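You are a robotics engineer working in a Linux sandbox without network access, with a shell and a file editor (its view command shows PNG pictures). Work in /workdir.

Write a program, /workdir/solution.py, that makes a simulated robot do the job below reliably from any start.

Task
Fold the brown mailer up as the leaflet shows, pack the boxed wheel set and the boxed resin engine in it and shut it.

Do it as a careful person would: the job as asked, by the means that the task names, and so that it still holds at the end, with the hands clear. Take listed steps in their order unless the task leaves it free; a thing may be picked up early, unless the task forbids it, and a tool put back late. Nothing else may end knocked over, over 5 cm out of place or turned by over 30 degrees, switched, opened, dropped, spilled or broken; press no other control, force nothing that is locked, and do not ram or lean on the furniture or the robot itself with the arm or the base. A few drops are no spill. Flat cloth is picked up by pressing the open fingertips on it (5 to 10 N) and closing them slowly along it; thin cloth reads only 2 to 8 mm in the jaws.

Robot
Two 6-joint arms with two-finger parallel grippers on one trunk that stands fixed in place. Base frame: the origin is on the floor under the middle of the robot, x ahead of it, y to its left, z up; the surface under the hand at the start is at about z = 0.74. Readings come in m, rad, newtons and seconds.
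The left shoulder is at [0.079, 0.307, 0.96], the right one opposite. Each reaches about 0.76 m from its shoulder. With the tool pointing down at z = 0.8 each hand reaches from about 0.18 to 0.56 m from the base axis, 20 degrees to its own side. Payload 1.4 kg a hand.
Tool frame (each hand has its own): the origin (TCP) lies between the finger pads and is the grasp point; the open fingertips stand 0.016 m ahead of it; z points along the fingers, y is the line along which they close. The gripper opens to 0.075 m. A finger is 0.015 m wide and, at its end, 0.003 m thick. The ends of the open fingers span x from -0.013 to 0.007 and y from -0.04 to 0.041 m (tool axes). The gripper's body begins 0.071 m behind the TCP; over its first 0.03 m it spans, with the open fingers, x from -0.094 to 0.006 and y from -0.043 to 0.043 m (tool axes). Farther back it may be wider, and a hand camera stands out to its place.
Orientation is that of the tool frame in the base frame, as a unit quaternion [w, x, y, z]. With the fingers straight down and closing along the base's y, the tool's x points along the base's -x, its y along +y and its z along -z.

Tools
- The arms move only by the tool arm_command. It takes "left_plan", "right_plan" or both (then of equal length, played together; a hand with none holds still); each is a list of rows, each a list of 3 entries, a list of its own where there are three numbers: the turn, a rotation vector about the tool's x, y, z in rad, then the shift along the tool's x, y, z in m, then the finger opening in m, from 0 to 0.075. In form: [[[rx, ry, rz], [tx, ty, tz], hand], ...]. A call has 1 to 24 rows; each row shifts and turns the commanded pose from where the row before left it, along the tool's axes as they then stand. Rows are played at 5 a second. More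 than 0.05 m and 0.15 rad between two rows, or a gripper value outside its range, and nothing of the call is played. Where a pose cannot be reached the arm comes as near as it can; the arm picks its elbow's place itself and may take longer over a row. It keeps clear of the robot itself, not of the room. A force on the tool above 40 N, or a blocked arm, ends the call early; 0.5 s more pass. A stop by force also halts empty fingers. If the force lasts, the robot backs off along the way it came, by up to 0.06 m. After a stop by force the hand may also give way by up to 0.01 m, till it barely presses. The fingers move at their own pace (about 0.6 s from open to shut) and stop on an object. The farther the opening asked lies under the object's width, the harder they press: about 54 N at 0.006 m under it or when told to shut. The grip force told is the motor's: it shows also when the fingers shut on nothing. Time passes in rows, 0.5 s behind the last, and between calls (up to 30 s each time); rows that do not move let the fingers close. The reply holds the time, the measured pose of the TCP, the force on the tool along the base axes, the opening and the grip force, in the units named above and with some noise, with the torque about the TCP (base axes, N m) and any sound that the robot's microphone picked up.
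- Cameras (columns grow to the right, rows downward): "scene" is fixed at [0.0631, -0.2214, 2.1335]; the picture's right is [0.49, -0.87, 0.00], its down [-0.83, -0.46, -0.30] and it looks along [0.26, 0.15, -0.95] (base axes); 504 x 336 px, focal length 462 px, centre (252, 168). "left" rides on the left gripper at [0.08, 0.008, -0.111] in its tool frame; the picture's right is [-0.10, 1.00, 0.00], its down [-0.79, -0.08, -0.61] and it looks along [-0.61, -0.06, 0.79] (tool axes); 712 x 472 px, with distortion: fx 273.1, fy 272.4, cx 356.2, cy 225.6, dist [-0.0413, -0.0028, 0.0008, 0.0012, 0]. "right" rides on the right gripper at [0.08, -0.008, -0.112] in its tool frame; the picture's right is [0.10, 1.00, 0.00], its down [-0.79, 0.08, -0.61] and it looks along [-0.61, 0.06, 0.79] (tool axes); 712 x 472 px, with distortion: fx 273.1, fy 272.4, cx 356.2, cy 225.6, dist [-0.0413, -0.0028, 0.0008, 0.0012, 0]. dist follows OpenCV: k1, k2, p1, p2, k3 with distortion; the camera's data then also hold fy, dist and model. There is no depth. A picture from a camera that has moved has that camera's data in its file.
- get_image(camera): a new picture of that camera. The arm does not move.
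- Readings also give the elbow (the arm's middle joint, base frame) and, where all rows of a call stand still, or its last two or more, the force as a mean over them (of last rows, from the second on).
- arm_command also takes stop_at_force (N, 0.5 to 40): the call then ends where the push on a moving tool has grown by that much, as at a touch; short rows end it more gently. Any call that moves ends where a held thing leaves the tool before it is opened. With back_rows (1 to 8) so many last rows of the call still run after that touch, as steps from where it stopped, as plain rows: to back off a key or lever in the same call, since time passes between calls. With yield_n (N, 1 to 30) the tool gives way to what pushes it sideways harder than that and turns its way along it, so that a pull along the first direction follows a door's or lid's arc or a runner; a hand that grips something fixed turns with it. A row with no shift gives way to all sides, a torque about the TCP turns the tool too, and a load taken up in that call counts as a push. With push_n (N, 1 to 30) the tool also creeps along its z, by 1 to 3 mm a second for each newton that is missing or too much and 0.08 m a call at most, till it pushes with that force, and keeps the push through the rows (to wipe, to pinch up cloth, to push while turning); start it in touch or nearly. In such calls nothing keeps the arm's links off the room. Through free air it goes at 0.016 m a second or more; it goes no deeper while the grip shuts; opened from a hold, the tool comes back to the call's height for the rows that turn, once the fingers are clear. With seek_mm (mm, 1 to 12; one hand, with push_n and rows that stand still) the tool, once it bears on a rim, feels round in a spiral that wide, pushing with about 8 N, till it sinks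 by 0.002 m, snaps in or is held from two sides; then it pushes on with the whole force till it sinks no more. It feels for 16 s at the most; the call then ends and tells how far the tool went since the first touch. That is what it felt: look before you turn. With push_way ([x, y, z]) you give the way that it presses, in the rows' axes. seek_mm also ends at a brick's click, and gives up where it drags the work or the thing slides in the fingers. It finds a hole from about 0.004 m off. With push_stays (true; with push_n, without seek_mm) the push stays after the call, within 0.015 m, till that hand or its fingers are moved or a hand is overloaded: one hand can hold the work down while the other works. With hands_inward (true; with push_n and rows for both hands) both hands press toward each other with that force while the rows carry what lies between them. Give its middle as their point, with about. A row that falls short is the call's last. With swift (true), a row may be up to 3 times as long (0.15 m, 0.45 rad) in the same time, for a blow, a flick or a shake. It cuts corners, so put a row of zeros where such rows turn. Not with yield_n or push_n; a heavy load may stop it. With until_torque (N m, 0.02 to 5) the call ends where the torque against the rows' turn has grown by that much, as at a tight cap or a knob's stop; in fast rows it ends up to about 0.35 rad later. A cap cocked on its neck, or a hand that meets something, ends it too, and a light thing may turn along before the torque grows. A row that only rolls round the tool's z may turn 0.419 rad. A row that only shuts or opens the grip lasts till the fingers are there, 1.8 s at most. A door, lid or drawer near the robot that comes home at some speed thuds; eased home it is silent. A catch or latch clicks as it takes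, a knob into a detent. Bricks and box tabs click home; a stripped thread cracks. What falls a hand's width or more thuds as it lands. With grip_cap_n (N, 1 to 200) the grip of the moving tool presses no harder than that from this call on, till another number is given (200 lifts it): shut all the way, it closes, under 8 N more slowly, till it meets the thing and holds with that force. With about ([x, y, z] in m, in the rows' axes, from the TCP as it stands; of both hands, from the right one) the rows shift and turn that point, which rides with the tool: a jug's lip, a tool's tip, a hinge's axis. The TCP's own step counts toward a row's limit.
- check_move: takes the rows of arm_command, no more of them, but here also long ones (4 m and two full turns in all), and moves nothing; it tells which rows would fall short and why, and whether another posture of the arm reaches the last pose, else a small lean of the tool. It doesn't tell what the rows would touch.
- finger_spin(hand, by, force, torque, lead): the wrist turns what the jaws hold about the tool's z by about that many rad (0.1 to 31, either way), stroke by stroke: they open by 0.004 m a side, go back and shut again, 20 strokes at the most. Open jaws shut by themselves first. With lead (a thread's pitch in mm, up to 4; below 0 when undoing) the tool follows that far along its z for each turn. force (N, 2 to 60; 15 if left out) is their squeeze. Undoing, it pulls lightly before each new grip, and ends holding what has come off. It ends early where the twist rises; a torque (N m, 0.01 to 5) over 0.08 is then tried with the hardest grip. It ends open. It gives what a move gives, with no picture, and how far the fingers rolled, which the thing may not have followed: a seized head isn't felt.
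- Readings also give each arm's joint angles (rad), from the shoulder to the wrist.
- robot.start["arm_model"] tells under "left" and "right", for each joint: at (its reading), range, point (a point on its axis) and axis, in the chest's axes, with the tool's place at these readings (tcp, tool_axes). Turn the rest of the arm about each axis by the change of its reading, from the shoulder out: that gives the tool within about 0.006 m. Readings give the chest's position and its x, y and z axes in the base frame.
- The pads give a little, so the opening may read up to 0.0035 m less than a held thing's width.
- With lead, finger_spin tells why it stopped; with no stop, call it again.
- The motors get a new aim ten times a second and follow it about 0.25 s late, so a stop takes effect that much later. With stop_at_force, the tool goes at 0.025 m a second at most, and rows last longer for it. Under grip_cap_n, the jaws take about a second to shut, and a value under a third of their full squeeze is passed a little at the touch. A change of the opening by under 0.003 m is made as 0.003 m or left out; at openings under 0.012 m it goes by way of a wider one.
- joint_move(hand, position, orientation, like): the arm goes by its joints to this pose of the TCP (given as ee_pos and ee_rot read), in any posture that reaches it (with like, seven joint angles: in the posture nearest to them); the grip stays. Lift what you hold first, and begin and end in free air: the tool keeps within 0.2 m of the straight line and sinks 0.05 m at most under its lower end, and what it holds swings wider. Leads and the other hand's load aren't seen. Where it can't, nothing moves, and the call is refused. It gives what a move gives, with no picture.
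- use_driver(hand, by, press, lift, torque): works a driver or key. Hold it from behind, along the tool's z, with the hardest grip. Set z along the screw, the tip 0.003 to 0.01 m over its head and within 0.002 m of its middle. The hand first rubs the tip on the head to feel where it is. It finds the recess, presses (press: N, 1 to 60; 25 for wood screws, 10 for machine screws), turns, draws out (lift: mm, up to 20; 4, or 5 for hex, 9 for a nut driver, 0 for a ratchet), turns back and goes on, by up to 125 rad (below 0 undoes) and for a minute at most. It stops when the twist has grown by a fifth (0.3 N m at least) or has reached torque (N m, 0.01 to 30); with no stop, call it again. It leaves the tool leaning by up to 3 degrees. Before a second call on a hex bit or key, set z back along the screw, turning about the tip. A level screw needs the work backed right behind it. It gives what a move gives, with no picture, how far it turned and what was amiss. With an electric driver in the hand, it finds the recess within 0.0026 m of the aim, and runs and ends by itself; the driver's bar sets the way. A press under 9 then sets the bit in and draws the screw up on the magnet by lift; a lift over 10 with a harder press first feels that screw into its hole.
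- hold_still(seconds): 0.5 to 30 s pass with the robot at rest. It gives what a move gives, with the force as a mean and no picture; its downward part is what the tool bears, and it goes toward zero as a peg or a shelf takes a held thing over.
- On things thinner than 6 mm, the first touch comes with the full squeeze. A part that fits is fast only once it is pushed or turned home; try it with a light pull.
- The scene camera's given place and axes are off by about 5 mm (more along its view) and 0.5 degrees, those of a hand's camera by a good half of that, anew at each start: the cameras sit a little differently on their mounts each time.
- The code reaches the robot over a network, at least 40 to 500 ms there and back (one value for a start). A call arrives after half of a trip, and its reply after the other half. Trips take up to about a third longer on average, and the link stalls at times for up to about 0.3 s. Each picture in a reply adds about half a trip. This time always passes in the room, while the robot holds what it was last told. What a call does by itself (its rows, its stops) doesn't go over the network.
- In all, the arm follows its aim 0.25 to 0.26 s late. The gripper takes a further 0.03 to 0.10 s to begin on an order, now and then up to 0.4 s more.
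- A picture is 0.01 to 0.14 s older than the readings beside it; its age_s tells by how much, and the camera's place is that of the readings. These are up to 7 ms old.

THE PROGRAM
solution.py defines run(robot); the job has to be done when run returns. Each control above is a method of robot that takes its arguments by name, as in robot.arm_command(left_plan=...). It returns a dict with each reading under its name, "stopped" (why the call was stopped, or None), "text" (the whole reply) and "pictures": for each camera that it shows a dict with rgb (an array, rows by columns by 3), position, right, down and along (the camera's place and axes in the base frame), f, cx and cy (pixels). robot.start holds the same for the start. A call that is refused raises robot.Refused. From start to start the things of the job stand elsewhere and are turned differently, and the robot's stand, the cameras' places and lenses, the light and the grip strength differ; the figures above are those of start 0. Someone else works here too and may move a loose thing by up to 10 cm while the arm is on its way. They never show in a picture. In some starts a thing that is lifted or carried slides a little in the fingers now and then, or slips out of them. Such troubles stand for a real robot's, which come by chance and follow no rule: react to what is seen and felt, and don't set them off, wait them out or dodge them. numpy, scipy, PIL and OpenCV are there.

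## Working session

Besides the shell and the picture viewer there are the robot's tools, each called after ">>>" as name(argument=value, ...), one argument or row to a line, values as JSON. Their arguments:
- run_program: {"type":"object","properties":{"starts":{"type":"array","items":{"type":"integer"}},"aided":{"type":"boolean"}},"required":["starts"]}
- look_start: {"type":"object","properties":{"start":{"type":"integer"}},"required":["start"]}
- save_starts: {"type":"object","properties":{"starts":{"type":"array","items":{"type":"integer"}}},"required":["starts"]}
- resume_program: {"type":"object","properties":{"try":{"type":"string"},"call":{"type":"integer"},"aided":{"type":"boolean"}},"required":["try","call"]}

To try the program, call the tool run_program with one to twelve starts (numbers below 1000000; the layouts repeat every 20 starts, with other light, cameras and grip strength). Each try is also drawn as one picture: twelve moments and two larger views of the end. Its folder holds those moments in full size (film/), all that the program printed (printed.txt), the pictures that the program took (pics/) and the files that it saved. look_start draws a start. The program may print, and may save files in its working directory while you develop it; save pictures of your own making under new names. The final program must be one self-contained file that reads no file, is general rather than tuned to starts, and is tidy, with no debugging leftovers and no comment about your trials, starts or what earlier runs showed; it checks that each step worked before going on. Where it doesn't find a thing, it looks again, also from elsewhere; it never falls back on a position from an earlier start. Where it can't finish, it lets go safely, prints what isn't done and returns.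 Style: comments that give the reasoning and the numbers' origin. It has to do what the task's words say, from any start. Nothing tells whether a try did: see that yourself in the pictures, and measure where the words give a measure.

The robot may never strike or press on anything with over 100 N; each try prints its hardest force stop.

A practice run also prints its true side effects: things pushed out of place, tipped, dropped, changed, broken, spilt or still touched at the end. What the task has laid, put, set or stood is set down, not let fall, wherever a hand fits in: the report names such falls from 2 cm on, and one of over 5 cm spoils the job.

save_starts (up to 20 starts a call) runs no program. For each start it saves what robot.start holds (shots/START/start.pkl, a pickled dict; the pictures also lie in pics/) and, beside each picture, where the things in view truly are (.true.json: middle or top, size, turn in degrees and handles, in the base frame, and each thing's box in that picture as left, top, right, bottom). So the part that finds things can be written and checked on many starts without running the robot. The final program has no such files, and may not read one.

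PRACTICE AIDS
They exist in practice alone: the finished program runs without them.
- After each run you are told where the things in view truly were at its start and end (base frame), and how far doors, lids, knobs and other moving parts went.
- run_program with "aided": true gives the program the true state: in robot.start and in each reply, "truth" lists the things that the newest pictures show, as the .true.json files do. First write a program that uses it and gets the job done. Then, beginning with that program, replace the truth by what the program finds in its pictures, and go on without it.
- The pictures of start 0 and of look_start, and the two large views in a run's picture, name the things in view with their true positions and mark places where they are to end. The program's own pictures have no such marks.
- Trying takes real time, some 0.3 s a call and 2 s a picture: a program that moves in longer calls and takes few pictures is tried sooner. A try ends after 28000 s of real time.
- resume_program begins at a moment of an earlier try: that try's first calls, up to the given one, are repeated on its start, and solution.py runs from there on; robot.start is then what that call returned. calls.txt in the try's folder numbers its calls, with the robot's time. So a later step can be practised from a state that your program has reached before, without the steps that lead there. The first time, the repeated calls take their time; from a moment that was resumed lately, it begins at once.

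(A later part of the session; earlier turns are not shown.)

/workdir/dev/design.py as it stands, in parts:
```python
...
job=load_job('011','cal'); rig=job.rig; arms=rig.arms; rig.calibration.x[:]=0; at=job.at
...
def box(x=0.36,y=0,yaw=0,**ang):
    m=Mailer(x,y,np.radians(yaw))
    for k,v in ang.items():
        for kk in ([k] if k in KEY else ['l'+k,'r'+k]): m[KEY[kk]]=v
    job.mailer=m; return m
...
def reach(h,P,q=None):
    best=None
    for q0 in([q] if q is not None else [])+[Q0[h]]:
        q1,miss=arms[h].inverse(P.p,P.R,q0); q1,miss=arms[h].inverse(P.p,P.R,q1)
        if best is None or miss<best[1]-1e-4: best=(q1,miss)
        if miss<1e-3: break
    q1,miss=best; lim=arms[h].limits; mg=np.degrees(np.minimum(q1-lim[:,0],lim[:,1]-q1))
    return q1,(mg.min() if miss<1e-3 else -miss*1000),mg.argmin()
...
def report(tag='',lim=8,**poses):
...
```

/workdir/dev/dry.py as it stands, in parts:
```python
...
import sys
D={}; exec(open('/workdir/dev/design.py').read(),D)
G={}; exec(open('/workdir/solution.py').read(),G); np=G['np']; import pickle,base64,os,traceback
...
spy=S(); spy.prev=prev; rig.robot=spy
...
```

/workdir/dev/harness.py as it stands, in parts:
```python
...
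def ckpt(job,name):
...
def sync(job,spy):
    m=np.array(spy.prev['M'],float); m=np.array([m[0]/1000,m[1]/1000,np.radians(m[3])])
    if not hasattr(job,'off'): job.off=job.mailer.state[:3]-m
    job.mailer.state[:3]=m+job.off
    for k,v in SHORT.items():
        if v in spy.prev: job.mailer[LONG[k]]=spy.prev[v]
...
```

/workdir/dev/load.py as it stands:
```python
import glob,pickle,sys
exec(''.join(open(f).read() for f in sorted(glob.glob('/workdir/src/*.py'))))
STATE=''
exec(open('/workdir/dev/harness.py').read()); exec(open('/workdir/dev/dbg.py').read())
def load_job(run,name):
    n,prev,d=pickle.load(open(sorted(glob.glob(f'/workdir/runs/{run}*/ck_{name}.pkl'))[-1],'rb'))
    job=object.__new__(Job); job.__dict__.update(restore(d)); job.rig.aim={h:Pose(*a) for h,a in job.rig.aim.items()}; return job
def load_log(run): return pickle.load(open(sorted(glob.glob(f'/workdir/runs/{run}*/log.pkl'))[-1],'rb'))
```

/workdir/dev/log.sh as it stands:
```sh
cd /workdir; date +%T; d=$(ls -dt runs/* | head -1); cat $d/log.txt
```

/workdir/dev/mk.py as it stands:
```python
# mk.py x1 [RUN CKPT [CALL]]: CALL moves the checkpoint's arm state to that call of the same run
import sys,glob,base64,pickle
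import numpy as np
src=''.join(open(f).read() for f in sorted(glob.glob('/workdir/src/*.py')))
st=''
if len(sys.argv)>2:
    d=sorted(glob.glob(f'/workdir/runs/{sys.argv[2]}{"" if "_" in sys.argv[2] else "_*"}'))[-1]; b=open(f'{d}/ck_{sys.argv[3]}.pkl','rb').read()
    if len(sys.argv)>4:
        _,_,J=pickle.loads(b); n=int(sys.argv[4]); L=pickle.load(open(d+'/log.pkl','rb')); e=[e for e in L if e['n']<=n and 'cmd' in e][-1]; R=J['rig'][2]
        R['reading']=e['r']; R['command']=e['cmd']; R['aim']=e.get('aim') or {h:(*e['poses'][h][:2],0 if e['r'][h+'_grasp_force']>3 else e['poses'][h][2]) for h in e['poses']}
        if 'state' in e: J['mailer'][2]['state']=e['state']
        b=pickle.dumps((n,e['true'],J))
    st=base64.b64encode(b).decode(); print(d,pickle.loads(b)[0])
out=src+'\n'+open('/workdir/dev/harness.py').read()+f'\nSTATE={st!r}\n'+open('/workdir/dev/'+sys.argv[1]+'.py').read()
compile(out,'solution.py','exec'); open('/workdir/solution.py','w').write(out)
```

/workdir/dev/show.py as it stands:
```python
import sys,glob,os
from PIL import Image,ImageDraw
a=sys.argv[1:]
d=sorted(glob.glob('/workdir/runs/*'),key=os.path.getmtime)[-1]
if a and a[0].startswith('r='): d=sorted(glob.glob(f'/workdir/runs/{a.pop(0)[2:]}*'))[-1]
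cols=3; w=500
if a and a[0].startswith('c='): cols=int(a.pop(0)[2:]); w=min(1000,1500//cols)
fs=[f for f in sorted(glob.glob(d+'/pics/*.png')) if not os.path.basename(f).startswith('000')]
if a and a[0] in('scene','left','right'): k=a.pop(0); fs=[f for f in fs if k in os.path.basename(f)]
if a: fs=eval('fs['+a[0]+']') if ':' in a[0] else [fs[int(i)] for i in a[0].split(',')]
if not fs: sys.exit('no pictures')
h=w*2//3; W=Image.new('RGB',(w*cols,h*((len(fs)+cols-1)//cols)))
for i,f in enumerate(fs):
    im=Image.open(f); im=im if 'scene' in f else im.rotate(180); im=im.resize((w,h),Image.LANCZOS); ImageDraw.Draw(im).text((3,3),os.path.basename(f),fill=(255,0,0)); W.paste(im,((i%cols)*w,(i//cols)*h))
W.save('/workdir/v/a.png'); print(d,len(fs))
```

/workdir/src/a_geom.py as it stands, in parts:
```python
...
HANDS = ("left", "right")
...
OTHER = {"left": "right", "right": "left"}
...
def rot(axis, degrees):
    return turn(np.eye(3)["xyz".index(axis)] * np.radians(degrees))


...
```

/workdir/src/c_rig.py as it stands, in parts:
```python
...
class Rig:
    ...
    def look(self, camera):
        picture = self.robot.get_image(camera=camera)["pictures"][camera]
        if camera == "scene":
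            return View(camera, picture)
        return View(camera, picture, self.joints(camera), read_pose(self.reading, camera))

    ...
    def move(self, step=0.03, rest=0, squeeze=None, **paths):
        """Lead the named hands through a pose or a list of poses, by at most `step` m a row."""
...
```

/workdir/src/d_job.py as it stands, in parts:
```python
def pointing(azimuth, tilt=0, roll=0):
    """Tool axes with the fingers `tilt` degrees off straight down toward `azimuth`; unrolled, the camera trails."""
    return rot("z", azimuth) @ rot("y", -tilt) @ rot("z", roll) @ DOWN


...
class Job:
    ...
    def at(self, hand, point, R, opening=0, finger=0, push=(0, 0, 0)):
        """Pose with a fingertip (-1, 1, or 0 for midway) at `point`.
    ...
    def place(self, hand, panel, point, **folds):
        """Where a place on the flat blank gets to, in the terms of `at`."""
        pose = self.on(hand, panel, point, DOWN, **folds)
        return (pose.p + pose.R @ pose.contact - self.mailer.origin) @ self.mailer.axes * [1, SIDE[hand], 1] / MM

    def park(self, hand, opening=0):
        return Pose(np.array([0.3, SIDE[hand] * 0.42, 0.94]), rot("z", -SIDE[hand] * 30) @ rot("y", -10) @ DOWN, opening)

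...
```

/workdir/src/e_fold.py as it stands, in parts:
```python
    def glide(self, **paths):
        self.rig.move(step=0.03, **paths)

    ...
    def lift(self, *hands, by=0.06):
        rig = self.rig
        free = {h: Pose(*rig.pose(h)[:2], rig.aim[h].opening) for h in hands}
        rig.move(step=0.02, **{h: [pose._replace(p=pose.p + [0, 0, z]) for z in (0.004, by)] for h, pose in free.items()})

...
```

>>> resume_program(
  try="083_start16",
  call=358,
  aided=true,
)

```text
start 16: the program ran to its end; ended at 930 s after 32 calls; force stops 0; side effects: swap mailer lid is still touched; swap mailer flap is still touched; picture: runs/084_start16/film.png
truly, at the start (base frame, m): brown mailer middle [0.39, -0.045, 0.741], turned -90.0 degrees; boxed wheel set middle [0.571, 0.189, 0.749], turned -130.0 degrees; brown mailer inside top [0.394, -0.045, 0.743], turned -90.0 degrees; boxed resin engine middle [0.573, -0.282, 0.749], turned -49.0 degrees; brown mailer right inner wall middle [0.39, -0.239, 0.741], turned to 0.0 degrees (shut 90.0, open 0.0); brown mailer right wall top middle [0.39, -0.205, 0.741], turned to 0.0 degrees (shut 90.0, open 0.0); brown mailer right front ear middle [0.303, -0.16, 0.741], turned to -0.0 degrees (shut 90.0, open 0.0); brown mailer left inner wall middle [0.389, 0.149, 0.741], turned to 0.0 degrees (shut 90.0, open 0.0); folded blue t-shirt middle [0.56, 0.653, 0.771], turned -89.0 degrees; brown mailer right outer wall middle [0.39, -0.17, 0.741], turned to -0.0 degrees (shut 90.0, open 0.0); folded blue t-shirt middle [0.563, 0.657, 0.75], turned -91.0 degrees; brown mailer left wall top middle [0.389, 0.115, 0.741], turned to 0.0 degrees (shut 90.0, open 0.0)
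truly, at the end (base frame, m): brown mailer middle [0.411, -0.003, 0.741], turned -89.0 degrees; boxed wheel set middle [0.571, 0.189, 0.749], turned -130.0 degrees; brown mailer tuck flap middle [0.34, -0.004, 0.799], turned to 61.2 degrees (shut 90.0, open 0.0); brown mailer front wall middle [0.354, -0.004, 0.773], turned to 90.1 degrees (shut 90.0, open 0.0); brown mailer lid middle [0.412, -0.003, 0.813], turned to 80.1 degrees (shut 90.0, open 0.0); brown mailer right lid wing middle [0.409, -0.081, 0.79], turned to 99.5 degrees (shut 90.0, open 0.0); brown mailer left lid wing middle [0.407, 0.074, 0.79], turned to 102.8 degrees (shut 90.0, open 0.0); brown mailer right wall top middle [0.412, -0.093, 0.804], turned to 92.1 degrees (shut 90.0, open 0.0); brown mailer right inner wall middle [0.412, -0.09, 0.773], turned to 87.2 degrees (shut 90.0, open 0.0); brown mailer left wall top middle [0.41, 0.087, 0.804], turned to 92.8 degrees (shut 90.0, open 0.0); brown mailer right outer wall middle [0.412, -0.097, 0.773], turned to 89.6 degrees (shut 90.0, open 0.0); brown mailer left inner wall middle [0.41, 0.083, 0.773], turned to 86.5 degrees (shut 90.0, open 0.0); brown mailer left outer wall middle [0.41, 0.09, 0.773], turned to 89.6 degrees (shut 90.0, open 0.0); brown mailer back wall middle [0.467, -0.003, 0.773], turned to 91.2 degrees (shut 90.0, open 0.0); mailer leaflet middle [0.781, -0.069, 0.873], turned -93.0 degrees
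truly, parts that move: brown mailer right inner wall turns from 90 (shut) to 0 (open) degrees: 0 at the start, 0 to 87.2 on the way, 87.2 at the end; brown mailer right wall top turns from 90 (shut) to 0 (open) degrees: 0 at the start, 0 to 92.2 on the way, 92.1 at the end; brown mailer right front ear turns from 90 (shut) to 0 (open) degrees: -0 at the start, -0 to -0 on the way, -0 at the end; brown mailer left inner wall turns from 90 (shut) to 0 (open) degrees: 0 at the start, 0 to 86.5 on the way, 86.5 at the end; brown mailer right outer wall turns from 90 (shut) to 0 (open) degrees: -0 at the start, -0 to 89.6 on the way, 89.6 at the end; brown mailer left wall top turns from 90 (shut) to 0 (open) degrees: 0 at the start, 0 to 92.9 on the way, 92.8 at the end; brown mailer left outer wall turns from 90 (shut) to 0 (open) degrees: 89.6 at the start, 89.6 to 89.6 on the way, 89.6 at the end; brown mailer front wall turns from 90 (shut) to 0 (open) degrees: 90.2 at the start, 90.1 to 90.3 on the way, 90.1 at the end
```

```bash
cd /workdir && sh dev/log.sh; python3 dev/show.py -5:
```

```text
22:38:24
359  L 49,55,242|89,55,240 F1.2,-1.3,-1.0 g40/0 M=(396,-11,0,-1,0) resin=(402,-43,3,2,0) 
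360  L 47,29,206|87,29,204 F0.1,0.2,0.4 g40/0  
361  L 66,29,205 F0.3,-0.1,0.5 g2/58 M=(396,-11,1,-1,0) L=-3 
362  L 70,28,171 F-3.4,1.7,1.4 g2/57 M=(398,-12,0,-2,0) resin=(403,-44,3,1,0) T=97 L=-14 B=85 
363  L 70,28,171 F-3.4,1.7,1.4 g2/57 L=-13 
364  L 36,29,191 F-4.5,2.6,3.1 g2/58 M=(398,-12,1,-1,0) resin=(403,-44,3,2,0) T=54 L=0 B=89 
365  R -71,60,81|-46,60,81 F0.1,-0.3,-1.0 g26/0  
366  R -99,411,183 F0.2,0.1,0.1  
367  L -46,30,159 F-3.1,1.5,-2.5 g2/57 M=(390,-10,0,-1,0) resin=(395,-42,3,2,0) T=35 L=35 B=91 
368  L -47,32,148|-40,32,167 F-2.8,1.2,0.8 g20/0 M=(385,-7,1,1,0) resin=(391,-39,3,4,0) T=55 L=25 
369  L -73,53,209|-67,53,228 F-4.6,2.7,1.8 g20/0 M=(384,-6,0,1,0) resin=(390,-38,3,4,0) T=54 L=16 
CKPT led 369
370  L 13,-11,187|13,8,187 F0.0,-0.0,-0.6 g20/0  
371  L 13,-10,176|13,9,176 F0.3,0.0,-0.3 g20/0  
372  L -23,-11,148|-23,8,148 F-0.6,0.0,-1.6 g20/0 L=39 
373  L -43,-11,122|-43,8,122 F-0.7,0.3,-1.0 g20/0 L=56 
374  L -57,-11,92|-57,8,92 F-0.3,0.2,-0.8 g20/0 L=71 
375  L -57,-11,92|-57,8,92 F-0.3,0.2,-0.8 g20/0  
376  L -34,-10,178|-34,9,179 F0.1,-0.1,0.5 g20/0 M=(385,-6,0,1,0) resin=(391,-38,3,4,0) L=40 
377 pic left  
CKPT low 377
378  L -66,-0,121|8,-0,133 F0.6,-0.0,-0.4 g75/0 M=(389,-6,0,1,0) resin=(395,-38,3,4,0) T=60 L=48 
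379  L -76,-0,98|-1,-0,104 F-0.3,-0.3,-0.4 g75/0 M=(392,-5,0,1,0) resin=(398,-38,3,4,0) T=59 L=57 
380 pic left  
381  L -62,-1,97|-7,-1,102 F0.6,-0.2,-0.4 g55/0 resin=(397,-38,3,4,0) T=60 L=61 
382  L -55,0,90|-7,0,101 F0.1,0.1,0.2 g49/0 M=(399,-4,0,1,0) resin=(404,-37,3,4,0) T=62 L=65 
383  L -51,1,87|-7,0,101 F0.5,0.1,0.2 g46/0 M=(404,-4,0,1,0) resin=(408,-37,3,4,0) L=66 
384 pic left  
385  L -43,1,86|-7,1,101 F0.6,-0.0,-0.0 g39/0 M=(409,-3,0,1,0) resin=(414,-37,3,4,0) L=68 
386  L -44,1,76|-11,0,95 F0.5,-0.1,-0.4 g39/0 M=(410,-3,0,1,0) L=72 
387  L -45,0,67|-14,0,89 F0.3,-0.0,-0.4 g39/0 L=76 
388 pic left  
389  L -50,1,52|-16,1,79 F-0.9,-0.1,0.4 g44/0 M=(411,-3,0,1,0) resin=(415,-37,3,4,0) T=61 L=80 
390 pic left  
CKPT end 390
/workdir/runs/084_start16 5
```

View /workdir/v/a.png

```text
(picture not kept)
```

```bash
cd /workdir && cat > dev/d1.py <<'E'
exec(open('/workdir/dev/design.py').read())
h='left'
for x in(0.35,0.40):
  for tilt in(55,65,75):
    box(x,F=88,B=90,fe=90,be=90,o=90,t=90,i=90,T=85); s=''
    for pt,op in(((20,170,121),60),((20,90,121),58),((30,55,121),44)):
        R=pointing(-90,tilt,180); P=at(h,pt,R,op,-np.sign(R[0,1])); q,mg,j=reach(h,P); s+=' j%d:%.0f(%.0f)'%(j+1,mg,np.degrees(q[5]))
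    job.mailer['left wing']=160
    print(x,tilt,s,end=' '); report('',left=at(h,(54,44,121),pointing(-90,tilt,180),16),right=at('right',(-58,59,48),pointing(-90,42)),lim=8)
  for tilt in(5,15):
   for roll in(-90,):
    s=''
    for L,T,op in((-5,30,66),(15,70,62),(20,110,56),(15,145,30)):
        box(x,F=88,B=90,fe=90,be=90,o=90,t=90,i=90,w=62,T=T,L=L)
        R=pointing(0,tilt,roll); P=at(h,job.place(h,'flap',(270,25,-1.4)),R,op,-np.sign(R[0,1]))
        report((x,tilt,roll,L,T),left=P,right=at('right',(-58,59,48),pointing(-90,42)))
E
python3 dev/d1.py | sed 's/|R j.*|gap/gap/'
```

```text
0.35 55  j5:34(76) j6:18(100) j6:9(109)  |L j6:6 L:4(f-1@46) lw:-1(f+1@0) gap 118 hg 87
0.35 65  j5:25(69) j6:18(100) j6:6(112)  |L j6:2 L:4(f-1@46) lw:-1(f+1@0) gap 118 hg 81
0.35 75  j5:16(56) j5:13(104) j6:-6(116)  |L j6:-10 L:4(f-1@0) lw:-1(f+1@0) gap 118 hg 75
(0.35, 5, -90, -5, 30) |L j4:-12 T:-2(f-1@13) gap 82 hg 58
(0.35, 5, -90, 15, 70) |L j4:14 T:-1(f-1@0) gap 41 hg 32
(0.35, 5, -90, 20, 110) |L j4:22 T:-0(f-1@0) gap 13 hg 9
(0.35, 5, -90, 15, 145) |L j4:23 L:4(f+1@0) T:-0(f-1@0) gap 7 hg 3
(0.35, 15, -90, -5, 30) |L j4:10 T:-4(f-1@14) gap 74 hg 53
(0.35, 15, -90, 15, 70) |L j4:25 T:-1(f-1@0) gap 42 hg 28
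(0.35, 15, -90, 20, 110) |L j4:33 T:-0(f-1@0) gap 16 hg 6
(0.35, 15, -90, 15, 145) |L j4:35 L:4(f+1@31) T:-0(f-1@0) gap 6 hg -1
0.4 55  j5:34(78) j6:20(98) j6:11(107)  |L j6:9 L:4(f-1@46) lw:-1(f+1@0) gap 118 hg 87
0.4 65  j5:24(71) j6:20(98) j6:8(110)  |L j6:5 L:4(f-1@46) lw:-1(f+1@0) gap 118 hg 81
0.4 75  j5:15(60) j5:13(102) j6:-3(116)  |L j6:-7 L:4(f-1@0) lw:-1(f+1@0) gap 118 hg 75
(0.4, 5, -90, -5, 30) |L j4:-30 T:-2(f-1@13) gap 82 hg 58
(0.4, 5, -90, 15, 70) |L j4:7 T:-1(f-1@0) gap 41 hg 32
(0.4, 5, -90, 20, 110) |L j4:16 T:-0(f-1@0) gap 13 hg 9
(0.4, 5, -90, 15, 145) |L j4:16 L:4(f+1@0) T:-0(f-1@0) gap 7 hg 3
(0.4, 15, -90, -5, 30) |L j4:-6 T:-4(f-1@14) gap 74 hg 53
(0.4, 15, -90, 15, 70) |L j4:21 T:-1(f-1@0) gap 42 hg 28
(0.4, 15, -90, 20, 110) |L j4:29 T:-0(f-1@0) gap 16 hg 6
(0.4, 15, -90, 15, 145) |L j4:31 L:4(f+1@31) T:-0(f-1@0) gap 6 hg -1
```

```bash
cd /workdir && cat > dev/x1.py <<'E'
def experiment(job,spy):
    rig=job.rig; at=job.at; spy.verbose=True
    sync(job,spy); h,o='right','left'
    def S(x,z,op,tilt=15,y=50): R=pointing(0,tilt,-90); return at(h,(x,y,z),R,op,-np.sign(R[0,1]))
    job.glide(**{h:[S(40,215,70,28,200),S(42,215,70,28)]})
    for p,L,T in(((42,198,70,25),-5,54),((20,188,70,20),8,56),((1,170,70),15,70),((-1,150,64),15,105),((6,133,56),15,125),((19,131,22),15,150)):
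        job.mailer['lid']=L; job.mailer['flap']=T; rig.move(step=0.007,rest=12 if T==150 else 0,**{h:S(*p)})
    rig.look(h); job.mailer['flap']=85; job.mailer['lid']=5
    rig.move(step=0.01,**{h:[S(6,135,60),S(-8,165,70),S(-8,200,70,25)]}); job.glide(**{h:[S(-8,200,70,25,220)]})
    for h in HANDS[::-1]:
        o=OTHER[h]
        H=lambda z,w,f=0:at(o,(-58,59,z),pointing(-90,42),w,0,(0,0,-f))
        if h=='left':
            job.glide(**{o:[at(o,(-58,170,100),pointing(-90,42),25),H(85,25)],h:job.park(h)}); rig.move(step=0.01,squeeze=200,rest=2,**{o:[H(48,25),H(48,0)]}); rig.move(step=0.01,**{o:H(48,0,9)})
        sync(job,spy); L=job.mailer['lid']
        def W(d,y,opening): R=rot('y',-L)@pointing(-90,71); return at(h,job.place(h,'lid',(163,y,d),lid=L),R,opening,-np.sign(R[0,1]))
        job.glide(**{h:[W(34,200,60),W(34,125,60)]})
        for w,p in((90,(36,83,58)),(120,(33,64,54)),(135,(27,56,44)),(163,(9,55,11))):
            job.mailer[h+' wing']=w; rig.move(step=0.007,rest=12 if w>150 else 0,**{h:W(*p)})
        job.mailer[h+' wing']=90
        rig.move(step=0.01,**{h:[W(27,56,44),W(36,83,58)]}); job.glide(**{h:[W(36,170,58),job.park(h)]})
        rig.move(step=0.015,**{o:[H(48,0),H(48,25),H(82,25)]}); job.glide(**{o:[at(o,(-58,170,100),pointing(-90,42),25),job.park(o)]})
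    sync(job,spy); ckpt(job,'wings'); rig.look('scene')
    def N(L,T=None,off=(0,0,0),f=0,extra=0):
        b=job.place(h,'lid',(191,0,-1.4),lid=L)
        d=b-job.place(h,'flap',(268,0,-1.4),lid=L,flap=T); tilt=np.degrees(np.arctan2(d[2],d[0])); w=np.linalg.norm(d)
        R=pointing(0,max(tilt,6),-90)
        return at(h,b+off,R,min(75,w+extra),np.sign(R[0,1]),(0,0,-f))
    D=lambda L,up=0,f=0,r=15:at(h,job.place(h,'flap',(229+r,0,-1.4),lid=L)+[0,0,up],pointing(0,30),20,0,(0,0,-f))
    L=job.mailer['lid']
    job.glide(**{h:[D(L,50),D(L,10)]})
    for L,f,r in((L,0,18),(25,2,14),(42,2,6),(52,2,2)): job.mailer['lid']=L; rig.move(step=0.007,rest=1,**{h:D(L,0,f,r)})
    rig.move(rest=8,**{h:D(52,0,2,2)}); job.mailer['lid']=30; job.glide(**{h:D(30,40)}); rig.look(h); sync(job,spy); ckpt(job,'low')
    L=job.mailer['lid']; T=job.mailer['flap']
    job.glide(**{h:[N(L,T,(0,0,55),extra=20),N(L,T,(0,0,12),extra=20)]}); rig.move(step=0.005,rest=1,**{h:[N(L,T,extra=20),N(42,T,f=1,extra=14),N(50,T,f=2,extra=8)]}); rig.look(h)
    for L,T in ((50,95),(50,105),(50,118),(58,118),(64,118),(71,112)):
        job.mailer['lid']=L; job.mailer['flap']=T
        rig.move(step=0.006,rest=1,**{h:N(L,T,f=2)})
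        if L in(58,71): rig.look(h)
E
python3 dev/mk.py x1 077 end 342 && python3 dev/dry.py | cut -c1-140
```

```text
/workdir/runs/077_start16 342
PATH right T:3(f+1@-4 row14/16) job.glide(**{h:[S(40,215,70,28,200),S(42,215,70,28
near l:T:-10(palm@97) l:lw:2(palm@96) job.mailer['lid']=L; job.mailer['flap']=T; rig.mov
near l:T:2(palm@84) l:lw:2(palm@96) job.mailer['lid']=L; job.mailer['flap']=T; rig.mov
near l:lw:2(palm@96) job.mailer['lid']=L; job.mailer['flap']=T; rig.mov
body 99 gap 99 (2, 'r6') job.glide(**{h:[W(34,200,60),W(34,125,60)]})
near r:T:2(u+1@47) job.mailer[h+' wing']=w; rig.move(step=0.007,rest=
near r:L:-1(u-1@48) r:T:0(u-1@47) job.mailer[h+' wing']=w; rig.move(step=0.007,rest=
PATH left F:-4(f+1@24 row2/7) lfe:6(f+1@31 row2/7) lt:3(f+1@31 row3/7) li:3(f+1@31 row3/7) rig.move(step=0.015,**{o:[H(48,0),H(48,25),H(82,2
near l:T:2(u-1@47) job.mailer[h+' wing']=w; rig.move(step=0.007,rest=
near l:L:-1(u+1@48) l:T:0(u+1@47) job.mailer[h+' wing']=w; rig.move(step=0.007,rest=
PATH right F:-6(f-1@26 row2/7) rfe:6(f-1@31 row3/7) rt:2(f-1@33 row3/7) ri:2(f-1@33 row3/7) rig.move(step=0.015,**{o:[H(48,0),H(48,25),H(82,
PATH left L:5(f+1@0 row14/15) T:5(f-1@4 row14/15) job.glide(**{h:[N(L,T,(0,0,55),extra=20),N(L,T,(0,
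body 99 gap 99 (2, 'l4') job.glide(**{h:[N(L,T,(0,0,55),extra=20),N(L,T,(0,
near l:L:-3(u+1@48) l:T:-3(u+1@48) job.glide(**{h:[N(L,T,(0,0,55),extra=20),N(L,T,(0,
dry ok, 105 s
```

```bash
cd /workdir && python3 - <<'E'
s=open('dev/x1.py').read()
s=s.replace("""    def S(x""","""    H=lambda z,w,f=0:at(o,(-58,59,z),pointing(-90,42),w,0,(0,0,-f))
    rig.move(step=0.015,**{o:[H(48,0),H(48,18),H(82,18)]}); job.glide(**{o:[at(o,(-58,170,100),pointing(-90,42),25),job.park(o)]}); sync(job,spy)
    def S(x""").replace("tilt=15,y=50","tilt=15,y=5").replace("S(40,215,70,28,200),S(42,215,70,28)","S(40,220,70,28,200),S(42,220,70,28)")
s=s.replace("""        H=lambda z,w,f=0:at(o,(-58,59,z),pointing(-90,42),w,0,(0,0,-f))
        if h=='left':""","""        H=lambda z,w,f=0:at(o,(-57,50,z+3),pointing(-90,54),w,0,(0,0,-f))
        if 1:
            sync(job,spy)""").replace("W(34,200,60)","W(50,190,60)")
open('dev/x1.py','w').write(s)
E
python3 dev/mk.py x1 077 end 342 && python3 dev/dry.py | cut -c1-100
```

```text
/workdir/runs/077_start16 342
PATH left F:-4(f+1@24 row2/7) lfe:6(f+1@31 row2/7) lt:3(f+1@31 row3/7) li:3(f+1@31 row3/7) rig.move(
body 99 gap 99 (2, 'r6') job.glide(**{h:[W(50,190,60),W(34,125,60)]})
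near r:T:2(u+1@47) job.mailer[h+' wing']=w; rig.move(step=0.007,rest=
near r:L:-1(u-1@48) r:T:0(u-1@47) job.mailer[h+' wing']=w; rig.move(step=0.007,rest=
PATH left F:-6(f+1@20 row2/7) lfe:6(f-1@38 row2/7) lt:4(f+1@40 row3/7) li:3(f+1@38 row3/7) rig.move(
near l:T:2(u-1@47) job.mailer[h+' wing']=w; rig.move(step=0.007,rest=
near l:L:-1(u+1@48) l:T:0(u+1@47) job.mailer[h+' wing']=w; rig.move(step=0.007,rest=
PATH right F:-6(f-1@20 row2/7) rt:4(f-1@40 row3/7) ri:4(f-1@38 row3/7) rig.move(step=0.015,**{o:[H(4
PATH left L:5(f+1@0 row14/15) T:5(f-1@4 row14/15) job.glide(**{h:[N(L,T,(0,0,55),extra=20),N(L,T,(0,
body 99 gap 99 (2, 'l4') job.glide(**{h:[N(L,T,(0,0,55),extra=20),N(L,T,(0,
near l:L:-3(u+1@48) l:T:-3(u+1@48) job.glide(**{h:[N(L,T,(0,0,55),extra=20),N(L,T,(0,
dry ok, 120 s
```

>>> resume_program(
  try="077_start16",
  call=342,
  aided=true,
)

```text
start 16: the program ran to its end; ended at 937 s after 45 calls; force stops 0; side effects: none; picture: runs/085_start16/film.png
truly, at the start (base frame, m): brown mailer middle [0.39, -0.045, 0.741], turned -90.0 degrees; boxed wheel set middle [0.571, 0.189, 0.749], turned -130.0 degrees; brown mailer inside top [0.394, -0.045, 0.743], turned -90.0 degrees; boxed resin engine middle [0.573, -0.282, 0.749], turned -49.0 degrees; brown mailer right inner wall middle [0.39, -0.239, 0.741], turned to 0.0 degrees (shut 90.0, open 0.0); brown mailer right wall top middle [0.39, -0.205, 0.741], turned to 0.0 degrees (shut 90.0, open 0.0); brown mailer right front ear middle [0.303, -0.16, 0.741], turned to -0.0 degrees (shut 90.0, open 0.0); brown mailer left inner wall middle [0.389, 0.149, 0.741], turned to 0.0 degrees (shut 90.0, open 0.0); folded blue t-shirt middle [0.56, 0.653, 0.771], turned -89.0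 degrees; brown mailer right outer wall middle [0.39, -0.17, 0.741], turned to -0.0 degrees (shut 90.0, open 0.0); folded blue t-shirt middle [0.563, 0.657, 0.75], turned -91.0 degrees; brown mailer left wall top middle [0.389, 0.115, 0.741], turned to 0.0 degrees (shut 90.0, open 0.0)
truly, at the end (base frame, m): brown mailer middle [0.398, -0.01, 0.741], turned -90.0 degrees; boxed wheel set middle [0.571, 0.189, 0.749], turned -130.0 degrees; brown mailer inside top [0.402, -0.01, 0.743], turned -90.0 degrees; boxed resin engine middle [0.404, -0.043, 0.752], turned 3.0 degrees; brown mailer tuck flap middle [0.422, -0.01, 0.917], turned to 83.5 degrees (shut 90.0, open 0.0); brown mailer lid middle [0.451, -0.011, 0.859], turned to 0.3 degrees (shut 90.0, open 0.0); brown mailer right lid wing middle [0.428, -0.092, 0.859], turned to 90.0 degrees (shut 90.0, open 0.0); brown mailer left lid wing middle [0.429, 0.071, 0.859], turned to 91.9 degrees (shut 90.0, open 0.0); brown mailer right wall top middle [0.397, -0.101, 0.804], turned to 92.1 degrees (shut 90.0, open 0.0); brown mailer left wall top middle [0.398, 0.08, 0.804], turned to 92.8 degrees (shut 90.0, open 0.0); brown mailer front wall middle [0.341, -0.01, 0.773], turned to 90.3 degrees (shut 90.0, open 0.0); brown mailer back wall middle [0.453, -0.011, 0.773], turned to 91.2 degrees (shut 90.0, open 0.0); brown mailer right inner wall middle [0.397, -0.097, 0.773], turned to 87.2 degrees (shut 90.0, open 0.0); brown mailer left inner wall middle [0.398, 0.076, 0.773], turned to 86.6 degrees (shut 90.0, open 0.0); brown mailer right outer wall middle [0.397, -0.104, 0.773], turned to 89.6 degrees (shut 90.0, open 0.0); brown mailer left outer wall middle [0.398, 0.083, 0.773], turned to 89.6 degrees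 (shut 90.0, open 0.0)
truly, parts that move: brown mailer right inner wall turns from 90 (shut) to 0 (open) degrees: 0 at the start, 0 to 87.2 on the way, 87.2 at the end; brown mailer right wall top turns from 90 (shut) to 0 (open) degrees: 0 at the start, 0 to 92.2 on the way, 92.1 at the end; brown mailer right front ear turns from 90 (shut) to 0 (open) degrees: -0 at the start, -0 to -0 on the way, -0 at the end; brown mailer left inner wall turns from 90 (shut) to 0 (open) degrees: 0 at the start, 0 to 86.6 on the way, 86.6 at the end; brown mailer right outer wall turns from 90 (shut) to 0 (open) degrees: -0 at the start, -0 to 89.6 on the way, 89.6 at the end; brown mailer left wall top turns from 90 (shut) to 0 (open) degrees: 0 at the start, 0 to 92.9 on the way, 92.8 at the end; brown mailer left outer wall turns from 90 (shut) to 0 (open) degrees: 89.6 at the start, 89.6 to 89.6 on the way, 89.6 at the end; brown mailer front wall turns from 90 (shut) to 0 (open) degrees: 90.2 at the start, 90.2 to 90.5 on the way, 90.3 at the end
EXC
```

```bash
cd /workdir && sh dev/log.sh | sed 's/resin=[^ ]*//'; python3 dev/show.py -4:-1
```

```text
22:56:52
343  L -63,57,83|-45,57,83 F0.1,0.3,0.1 g18/0 M=(402,-10,0,0,0)  
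344  L -107,432,181 F0.0,0.0,1.3  
345  R 38,7,222|100,6,255 F0.1,0.3,-0.7 g70/0  
346  R 41,6,201|104,6,231 F-0.2,0.5,-0.8 g70/0 T=60 L=-6 
347  R 23,4,190|88,5,215 F-0.5,0.3,-0.3 g70/0 T=72 L=-1 B=90 
348  R 3,4,174|70,5,193 F-0.2,0.4,-1.1 g70/0 T=83 L=7 B=91 
349  R 1,5,159|63,5,177 F0.2,0.6,-2.7 g64/0 T=102 L=10 
350  R 5,6,145|59,6,160 F1.0,0.1,-3.9 g56/0 T=122 
351  R 21,4,143|41,4,149 F0.6,0.5,-3.4 g20/4  T=148 L=11 
352 pic right  
353  R -9,7,200|55,7,230 F0.0,0.1,-0.0 g70/0  T=84 L=1 
354  R -9,222,202|55,222,231 F0.3,0.1,-0.8 g70/0  
355  L -70,52,85|-45,52,85 F0.4,0.1,0.5 g25/0 R -111,410,185 F0.1,-0.1,-1.0  
356  L -57,49,48 F0.1,2.0,2.0 g2/57 M=(401,-10,1,0,0)  
357  L -56,51,46 F-0.3,1.5,-6.5 g2/56 M=(401,-10,0,0,0) T=83 
358  R 19,127,106|78,127,107 F0.0,-0.6,-0.4 g60/0  
359  R 17,87,106|76,87,107 F0.0,-1.8,-0.5 g60/0 rw=89 
360  R 17,69,105|70,69,105 F0.8,-2.5,-0.5 g54/0 rw=115 L=0 
361  R 22,62,106|66,62,106 F1.1,-3.2,-0.9 g44/0 rw=126 L=-1 B=90 
362  R 45,60,106|56,60,107 F-0.1,-2.0,-0.6 g11/1 M=(401,-10,1,0,0) rw=162 L=0 
363  R 16,84,107|74,84,109 F-0.6,-0.0,-0.4 g58/0 M=(401,-10,0,0,0) rw=96 
364  R -111,410,186 F0.4,0.4,-2.1 M=(401,-10,1,0,0) 
365  L -68,48,85|-42,48,85 F-0.0,1.0,0.7 g26/0 M=(401,-10,0,0,0) rw=90 
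366  L -105,432,182 F-0.0,0.0,0.9  
367  L -106,433,182 F0.1,-0.1,0.9 R -73,52,87|-48,52,87 F-0.2,-0.3,-0.2 g25/0  
368  R -61,51,50 F-0.3,0.5,0.1 g2/56 M=(398,-10,0,0,0)  
369  R -62,53,48 F-0.4,0.1,-8.4 g2/58 M=(398,-10,1,0,0) 
370  L 25,124,108|85,124,108 F-0.3,0.5,0.0 g60/0 M=(398,-10,0,0,0) 
371  L 24,85,106|82,85,105 F1.2,-1.8,-0.0 g57/0 lw=93 
372  L 23,66,105|77,66,104 F0.6,-1.1,0.1 g54/0 lw=120 L=-1 
373  L 26,58,103|70,58,102 F1.4,-1.3,0.3 g44/0 lw=131 L=-2 
374  L 50,56,104|61,56,103 F0.6,-0.4,0.8 g11/1 lw=165 L=-1 li=87 
375  L 23,82,107|81,83,107 F0.1,0.1,0.4 g58/0 lw=99 
376  L -102,431,184 F-0.1,0.2,-0.9 M=(398,-10,1,0,0) 
377  R -72,51,86|-46,51,86 F0.1,-1.2,-1.5 g26/0 M=(398,-10,0,0,0) lw=92 
378  R -109,408,182 F-0.1,-0.2,1.3  
CKPT wings 378
379 pic scene  
380  L 45,-12,191|45,8,191 F0.6,-0.1,-1.1 g20/0  
381  L 43,-11,178|43,9,178 F0.3,-0.1,0.1 g20/0 M=(398,-10,1,0,0) T=85 
382  L 2,-11,162|2,9,162 F-0.6,-0.1,-1.6 g20/0 M=(397,-10,0,0,0) T=99 L=10 B=91 
383  L -21,-10,141|-21,10,141 F-0.4,0.3,-0.8 g20/0 M=(398,-10,0,0,0) T=110 L=7 
384  L -36,-7,123|-36,13,123 F-0.2,0.1,0.7 g20/0 T=84 L=0 
385  L -36,-7,123|-36,14,123 F-0.3,0.1,0.8 g20/0  
386  L -10,-10,193|-10,10,193 F0.1,-0.1,0.6 g20/0  
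387 pic left  
CKPT low 387
[('experiment', 'job.glide(**{h:[N(L,T,(0,0,55),extra=20),N(L,T,(0,0,12),extr'), ('glide', 'self.rig.move(step=0.03, **paths)'), ('move', 'raise Trouble("a pose is out of reach")')] Trouble('a pose is out of reach')
CKPT end 387
/workdir/runs/085_start16 2
```

View /workdir/v/a.png

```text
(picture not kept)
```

```bash
cd /workdir && cp dev/x1.py dev/x_wings.py && cat > dev/x1.py <<'E'
def experiment(job,spy):
    rig=job.rig; at=job.at; spy.verbose=True
    sync(job,spy); h='left'
    def N(L,T,tilt,extra=0,up=0,f=0,y=0):
        job.mailer['lid']=L; job.mailer['flap']=T
        a=job.place(h,'flap',(267,y,-1.4)); c,b=(job.place(h,'lid',(x,y,-1.4))-a for x in(229,119))
        R=pointing(0,tilt,-90); u=R[:,1]*np.sign(R[0,1])
        p=c+(b-c)*(c@R[:,2])/((c-b)@R[:,2])
        return at(h,a+[0,0,up],R,min(75,max(p@u,c@u)+extra),-np.sign(R[0,1]),(0,0,-f))
    job.glide(**{h:[N(0,83,25,30,35,y=200),N(0,83,25,30,35)]})
    for a in((0,85,22,25),(6,100,16,20),(10,113,12,8),(12,113,12,0,0,2),(22,113,12,0,0,2),(32,113,12,0,0,2),(42,114,12,0,0,2),(50,116,19,0,0,1.5),(57,116,26,0,0,1),(63,116,32,0,0,1),(69,113,37,0,0,1)):
        rig.move(step=0.006,rest=1,**{h:N(*a)})
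        if a[0] in(32,57,69): rig.look(h)
    ckpt(job,'tucked')
    P=rig.aim[h]; k=np.sign(P.R[2,1]); Q=P._replace(opening=P.opening+0.014,p=P.p-k*0.007*P.R[:,1])
    rig.move(step=0.006,rest=1,**{h:Q})
    def M(L,f,tilt=20): job.mailer['lid']=L; job.mailer['flap']=92; R=pointing(0,tilt,-90); return at(h,job.place(h,'lid',(192,0,-1.4)),R,62,np.sign(R[0,1]),(0,0,-f))
    for L,f in((73,2),(80,3),(88,5),(90,12)): rig.move(step=0.005,rest=2,**{h:M(L,f)})
    rig.move(rest=10,**{h:M(90,15)}); job.lift(h); rig.look(h); job.glide(**{h:job.park(h)}); spy.hold_still(seconds=20); rig.look('scene')
E
python3 dev/mk.py x1 085 wings && python3 dev/dry.py | cut -c1-100
```

```text
/workdir/runs/085_start16 378
body 99 gap 99 (6, 'l4') job.glide(**{h:[N(0,83,25,30,35,y=200),N(0,83,25,3
body 99 gap 99 (7, 'l4') rig.move(step=0.006,rest=1,**{h:N(*a)})
body 99 gap 99 (7, 'l4') rig.move(step=0.006,rest=1,**{h:N(*a)})
PATH left L:-1(f+1@8 row2/7) rig.move(step=0.02, **{h: [pose._replace(p=pose.p  < rig.move(rest=10,*
dry ok, 40 s
```

>>> resume_program(
  try="085_start16",
  call=378,
  aided=true,
)

```text
start 16: the program ran to its end; ended at 981 s after 26 calls; force stops 0; side effects: none; picture: runs/086_start16/film.png
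truly, at the start (base frame, m): brown mailer middle [0.39, -0.045, 0.741], turned -90.0 degrees; boxed wheel set middle [0.571, 0.189, 0.749], turned -130.0 degrees; brown mailer inside top [0.394, -0.045, 0.743], turned -90.0 degrees; boxed resin engine middle [0.573, -0.282, 0.749], turned -49.0 degrees; brown mailer right inner wall middle [0.39, -0.239, 0.741], turned to 0.0 degrees (shut 90.0, open 0.0); brown mailer right wall top middle [0.39, -0.205, 0.741], turned to 0.0 degrees (shut 90.0, open 0.0); brown mailer right front ear middle [0.303, -0.16, 0.741], turned to -0.0 degrees (shut 90.0, open 0.0); brown mailer left inner wall middle [0.389, 0.149, 0.741], turned to 0.0 degrees (shut 90.0, open 0.0); folded blue t-shirt middle [0.56, 0.653, 0.771], turned -89.0 degrees; brown mailer right outer wall middle [0.39, -0.17, 0.741], turned to -0.0 degrees (shut 90.0, open 0.0); folded blue t-shirt middle [0.563, 0.657, 0.75], turned -91.0 degrees; brown mailer left wall top middle [0.389, 0.115, 0.741], turned to 0.0 degrees (shut 90.0, open 0.0)
truly, at the end (base frame, m): brown mailer middle [0.396, -0.004, 0.741], turned -90.0 degrees; boxed wheel set middle [0.571, 0.189, 0.749], turned -130.0 degrees; brown mailer right lid wing middle [0.397, -0.086, 0.83], turned to 89.9 degrees (shut 90.0, open 0.0); brown mailer right wall top middle [0.396, -0.094, 0.804], turned to 92.1 degrees (shut 90.0, open 0.0); brown mailer left lid wing middle [0.396, 0.077, 0.83], turned to 91.8 degrees (shut 90.0, open 0.0); brown mailer left wall top middle [0.395, 0.086, 0.804], turned to 92.7 degrees (shut 90.0, open 0.0); brown mailer right outer wall middle [0.396, -0.098, 0.773], turned to 89.6 degrees (shut 90.0, open 0.0); brown mailer left front ear middle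 [0.363, 0.086, 0.772], turned to 89.5 degrees (shut 90.0, open 0.0); brown mailer right inner wall middle [0.396, -0.091, 0.773], turned to 87.3 degrees (shut 90.0, open 0.0); brown mailer left outer wall middle [0.395, 0.089, 0.773], turned to 89.6 degrees (shut 90.0, open 0.0); folded blue t-shirt middle [0.56, 0.653, 0.771], turned -89.0 degrees; brown mailer left inner wall middle [0.395, 0.082, 0.773], turned to 86.6 degrees (shut 90.0, open 0.0); folded blue t-shirt middle [0.563, 0.657, 0.75], turned -91.0 degrees; brown mailer tuck flap middle [0.354, -0.004, 0.869], turned to 83.3 degrees (shut 90.0, open 0.0); brown mailer lid middle [0.414, -0.004, 0.845], turned to 41.4 degrees (shut 90.0, open 0.0); brown mailer front wall middle [0.339, -0.005, 0.773], turned to 89.3 degrees (shut 90.0, open 0.0)
truly, parts that move: brown mailer right inner wall turns from 90 (shut) to 0 (open) degrees: 0 at the start, 0 to 87.3 on the way, 87.3 at the end; brown mailer right wall top turns from 90 (shut) to 0 (open) degrees: 0 at the start, 0 to 92.2 on the way, 92.1 at the end; brown mailer right front ear turns from 90 (shut) to 0 (open) degrees: -0 at the start, -0 to 89.5 on the way, 89.5 at the end; brown mailer left inner wall turns from 90 (shut) to 0 (open) degrees: 0 at the start, 0 to 86.6 on the way, 86.6 at the end; brown mailer right outer wall turns from 90 (shut) to 0 (open) degrees: -0 at the start, -0 to 89.6 on the way, 89.6 at the end; brown mailer left wall top turns from 90 (shut) to 0 (open) degrees: 0 at the start, 0 to 92.9 on the way, 92.7 at the end; brown mailer left front ear turns from 90 (shut) to 0 (open) degrees: 89.5 at the start, 89.5 to 89.5 on the way, 89.5 at the end; brown mailer left outer wall turns from 90 (shut) to 0 (open) degrees: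 89.6 at the start, 89.6 to 89.6 on the way, 89.6 at the end
```

```bash
cd /workdir && sh dev/log.sh | sed 's/resin=[^ ]*//'; python3 dev/show.py -5:
```

```text
23:04:59
379  L 19,2,212|86,1,242 F0.9,-0.9,0.7 g73/0  
380  L 20,-1,181|83,-1,205 F0.7,-0.0,-0.6 g67/0 T=86 
381  L 13,-1,169|70,-1,186 F0.4,-0.3,-1.4 g60/0 T=96 L=3 
382  L 11,-2,160|54,-1,170 F0.3,-0.1,-2.0 g45/0 T=106 L=5 
383  L 6,-3,151|43,-3,159 F0.2,-0.2,-2.1 g37/0 T=116 L=8 B=91 
384  L -4,-3,145|32,-3,153 F-0.5,0.1,-3.0 g37/1 M=(397,-10,1,0,0) T=117 L=13 
385  L -11,-3,136|25,-3,145 F-1.3,0.0,-3.8 g37/1 M=(397,-10,0,0,0)  T=121 L=18 
386 pic left  
387  L -18,-4,123|21,-4,134 F-1.4,-0.1,-4.9 g41/1 T=124 L=24 
388  L -26,-4,110|12,-3,125 F-0.6,0.0,-4.5 g41/2 T=126 L=33 
389  L -32,-4,99|4,-4,118 F-0.5,-0.1,-4.1 g41/2 T=125 L=42 
390 pic left  
391  L -35,-3,88|-2,-3,111 F0.0,-0.1,-4.0 g41/2 L=49 
392  L -40,-3,75|-6,-3,102 F0.2,0.1,-3.4 g43/2 T=121 L=57 
393 pic left  
CKPT tucked 393
394  L -46,-4,70|-3,-3,106 F-0.7,0.1,-3.6 g56/4 M=(396,-10,0,0,0)  T=114 L=52 
395  L -49,-3,85|6,-3,112 F-1.4,-0.6,-6.9 g62/9 T=105 L=43 
396  L -49,-4,81|6,-4,109 F-0.8,-0.6,-9.5 g62/9 M=(396,-10,1,0,0) T=107 L=44 
397  L -49,-4,76|6,-4,104 F0.2,-0.9,-12.7 g62/11 T=109 L=47 
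398  L -58,-6,54|-1,-6,78 F-0.9,-0.5,-13.5 g62/0 M=(392,-11,0,0,0)  T=110 L=71 F=88 
399  L -59,-6,53|-2,-6,77 F-0.8,-0.4,-16.1 g62/0 T=109 L=72 F=87 
400  L -56,-3,112|2,-4,136 F-0.8,-0.4,0.8 g62/0 M=(396,-10,0,0,0)  T=93 L=40 F=89 
401 pic left  
402  L -103,433,182 F0.1,-0.3,0.7 M=(396,-4,0,0,0)  
403   
404 pic scene  
CKPT end 404
/workdir/runs/086_start16 5
```

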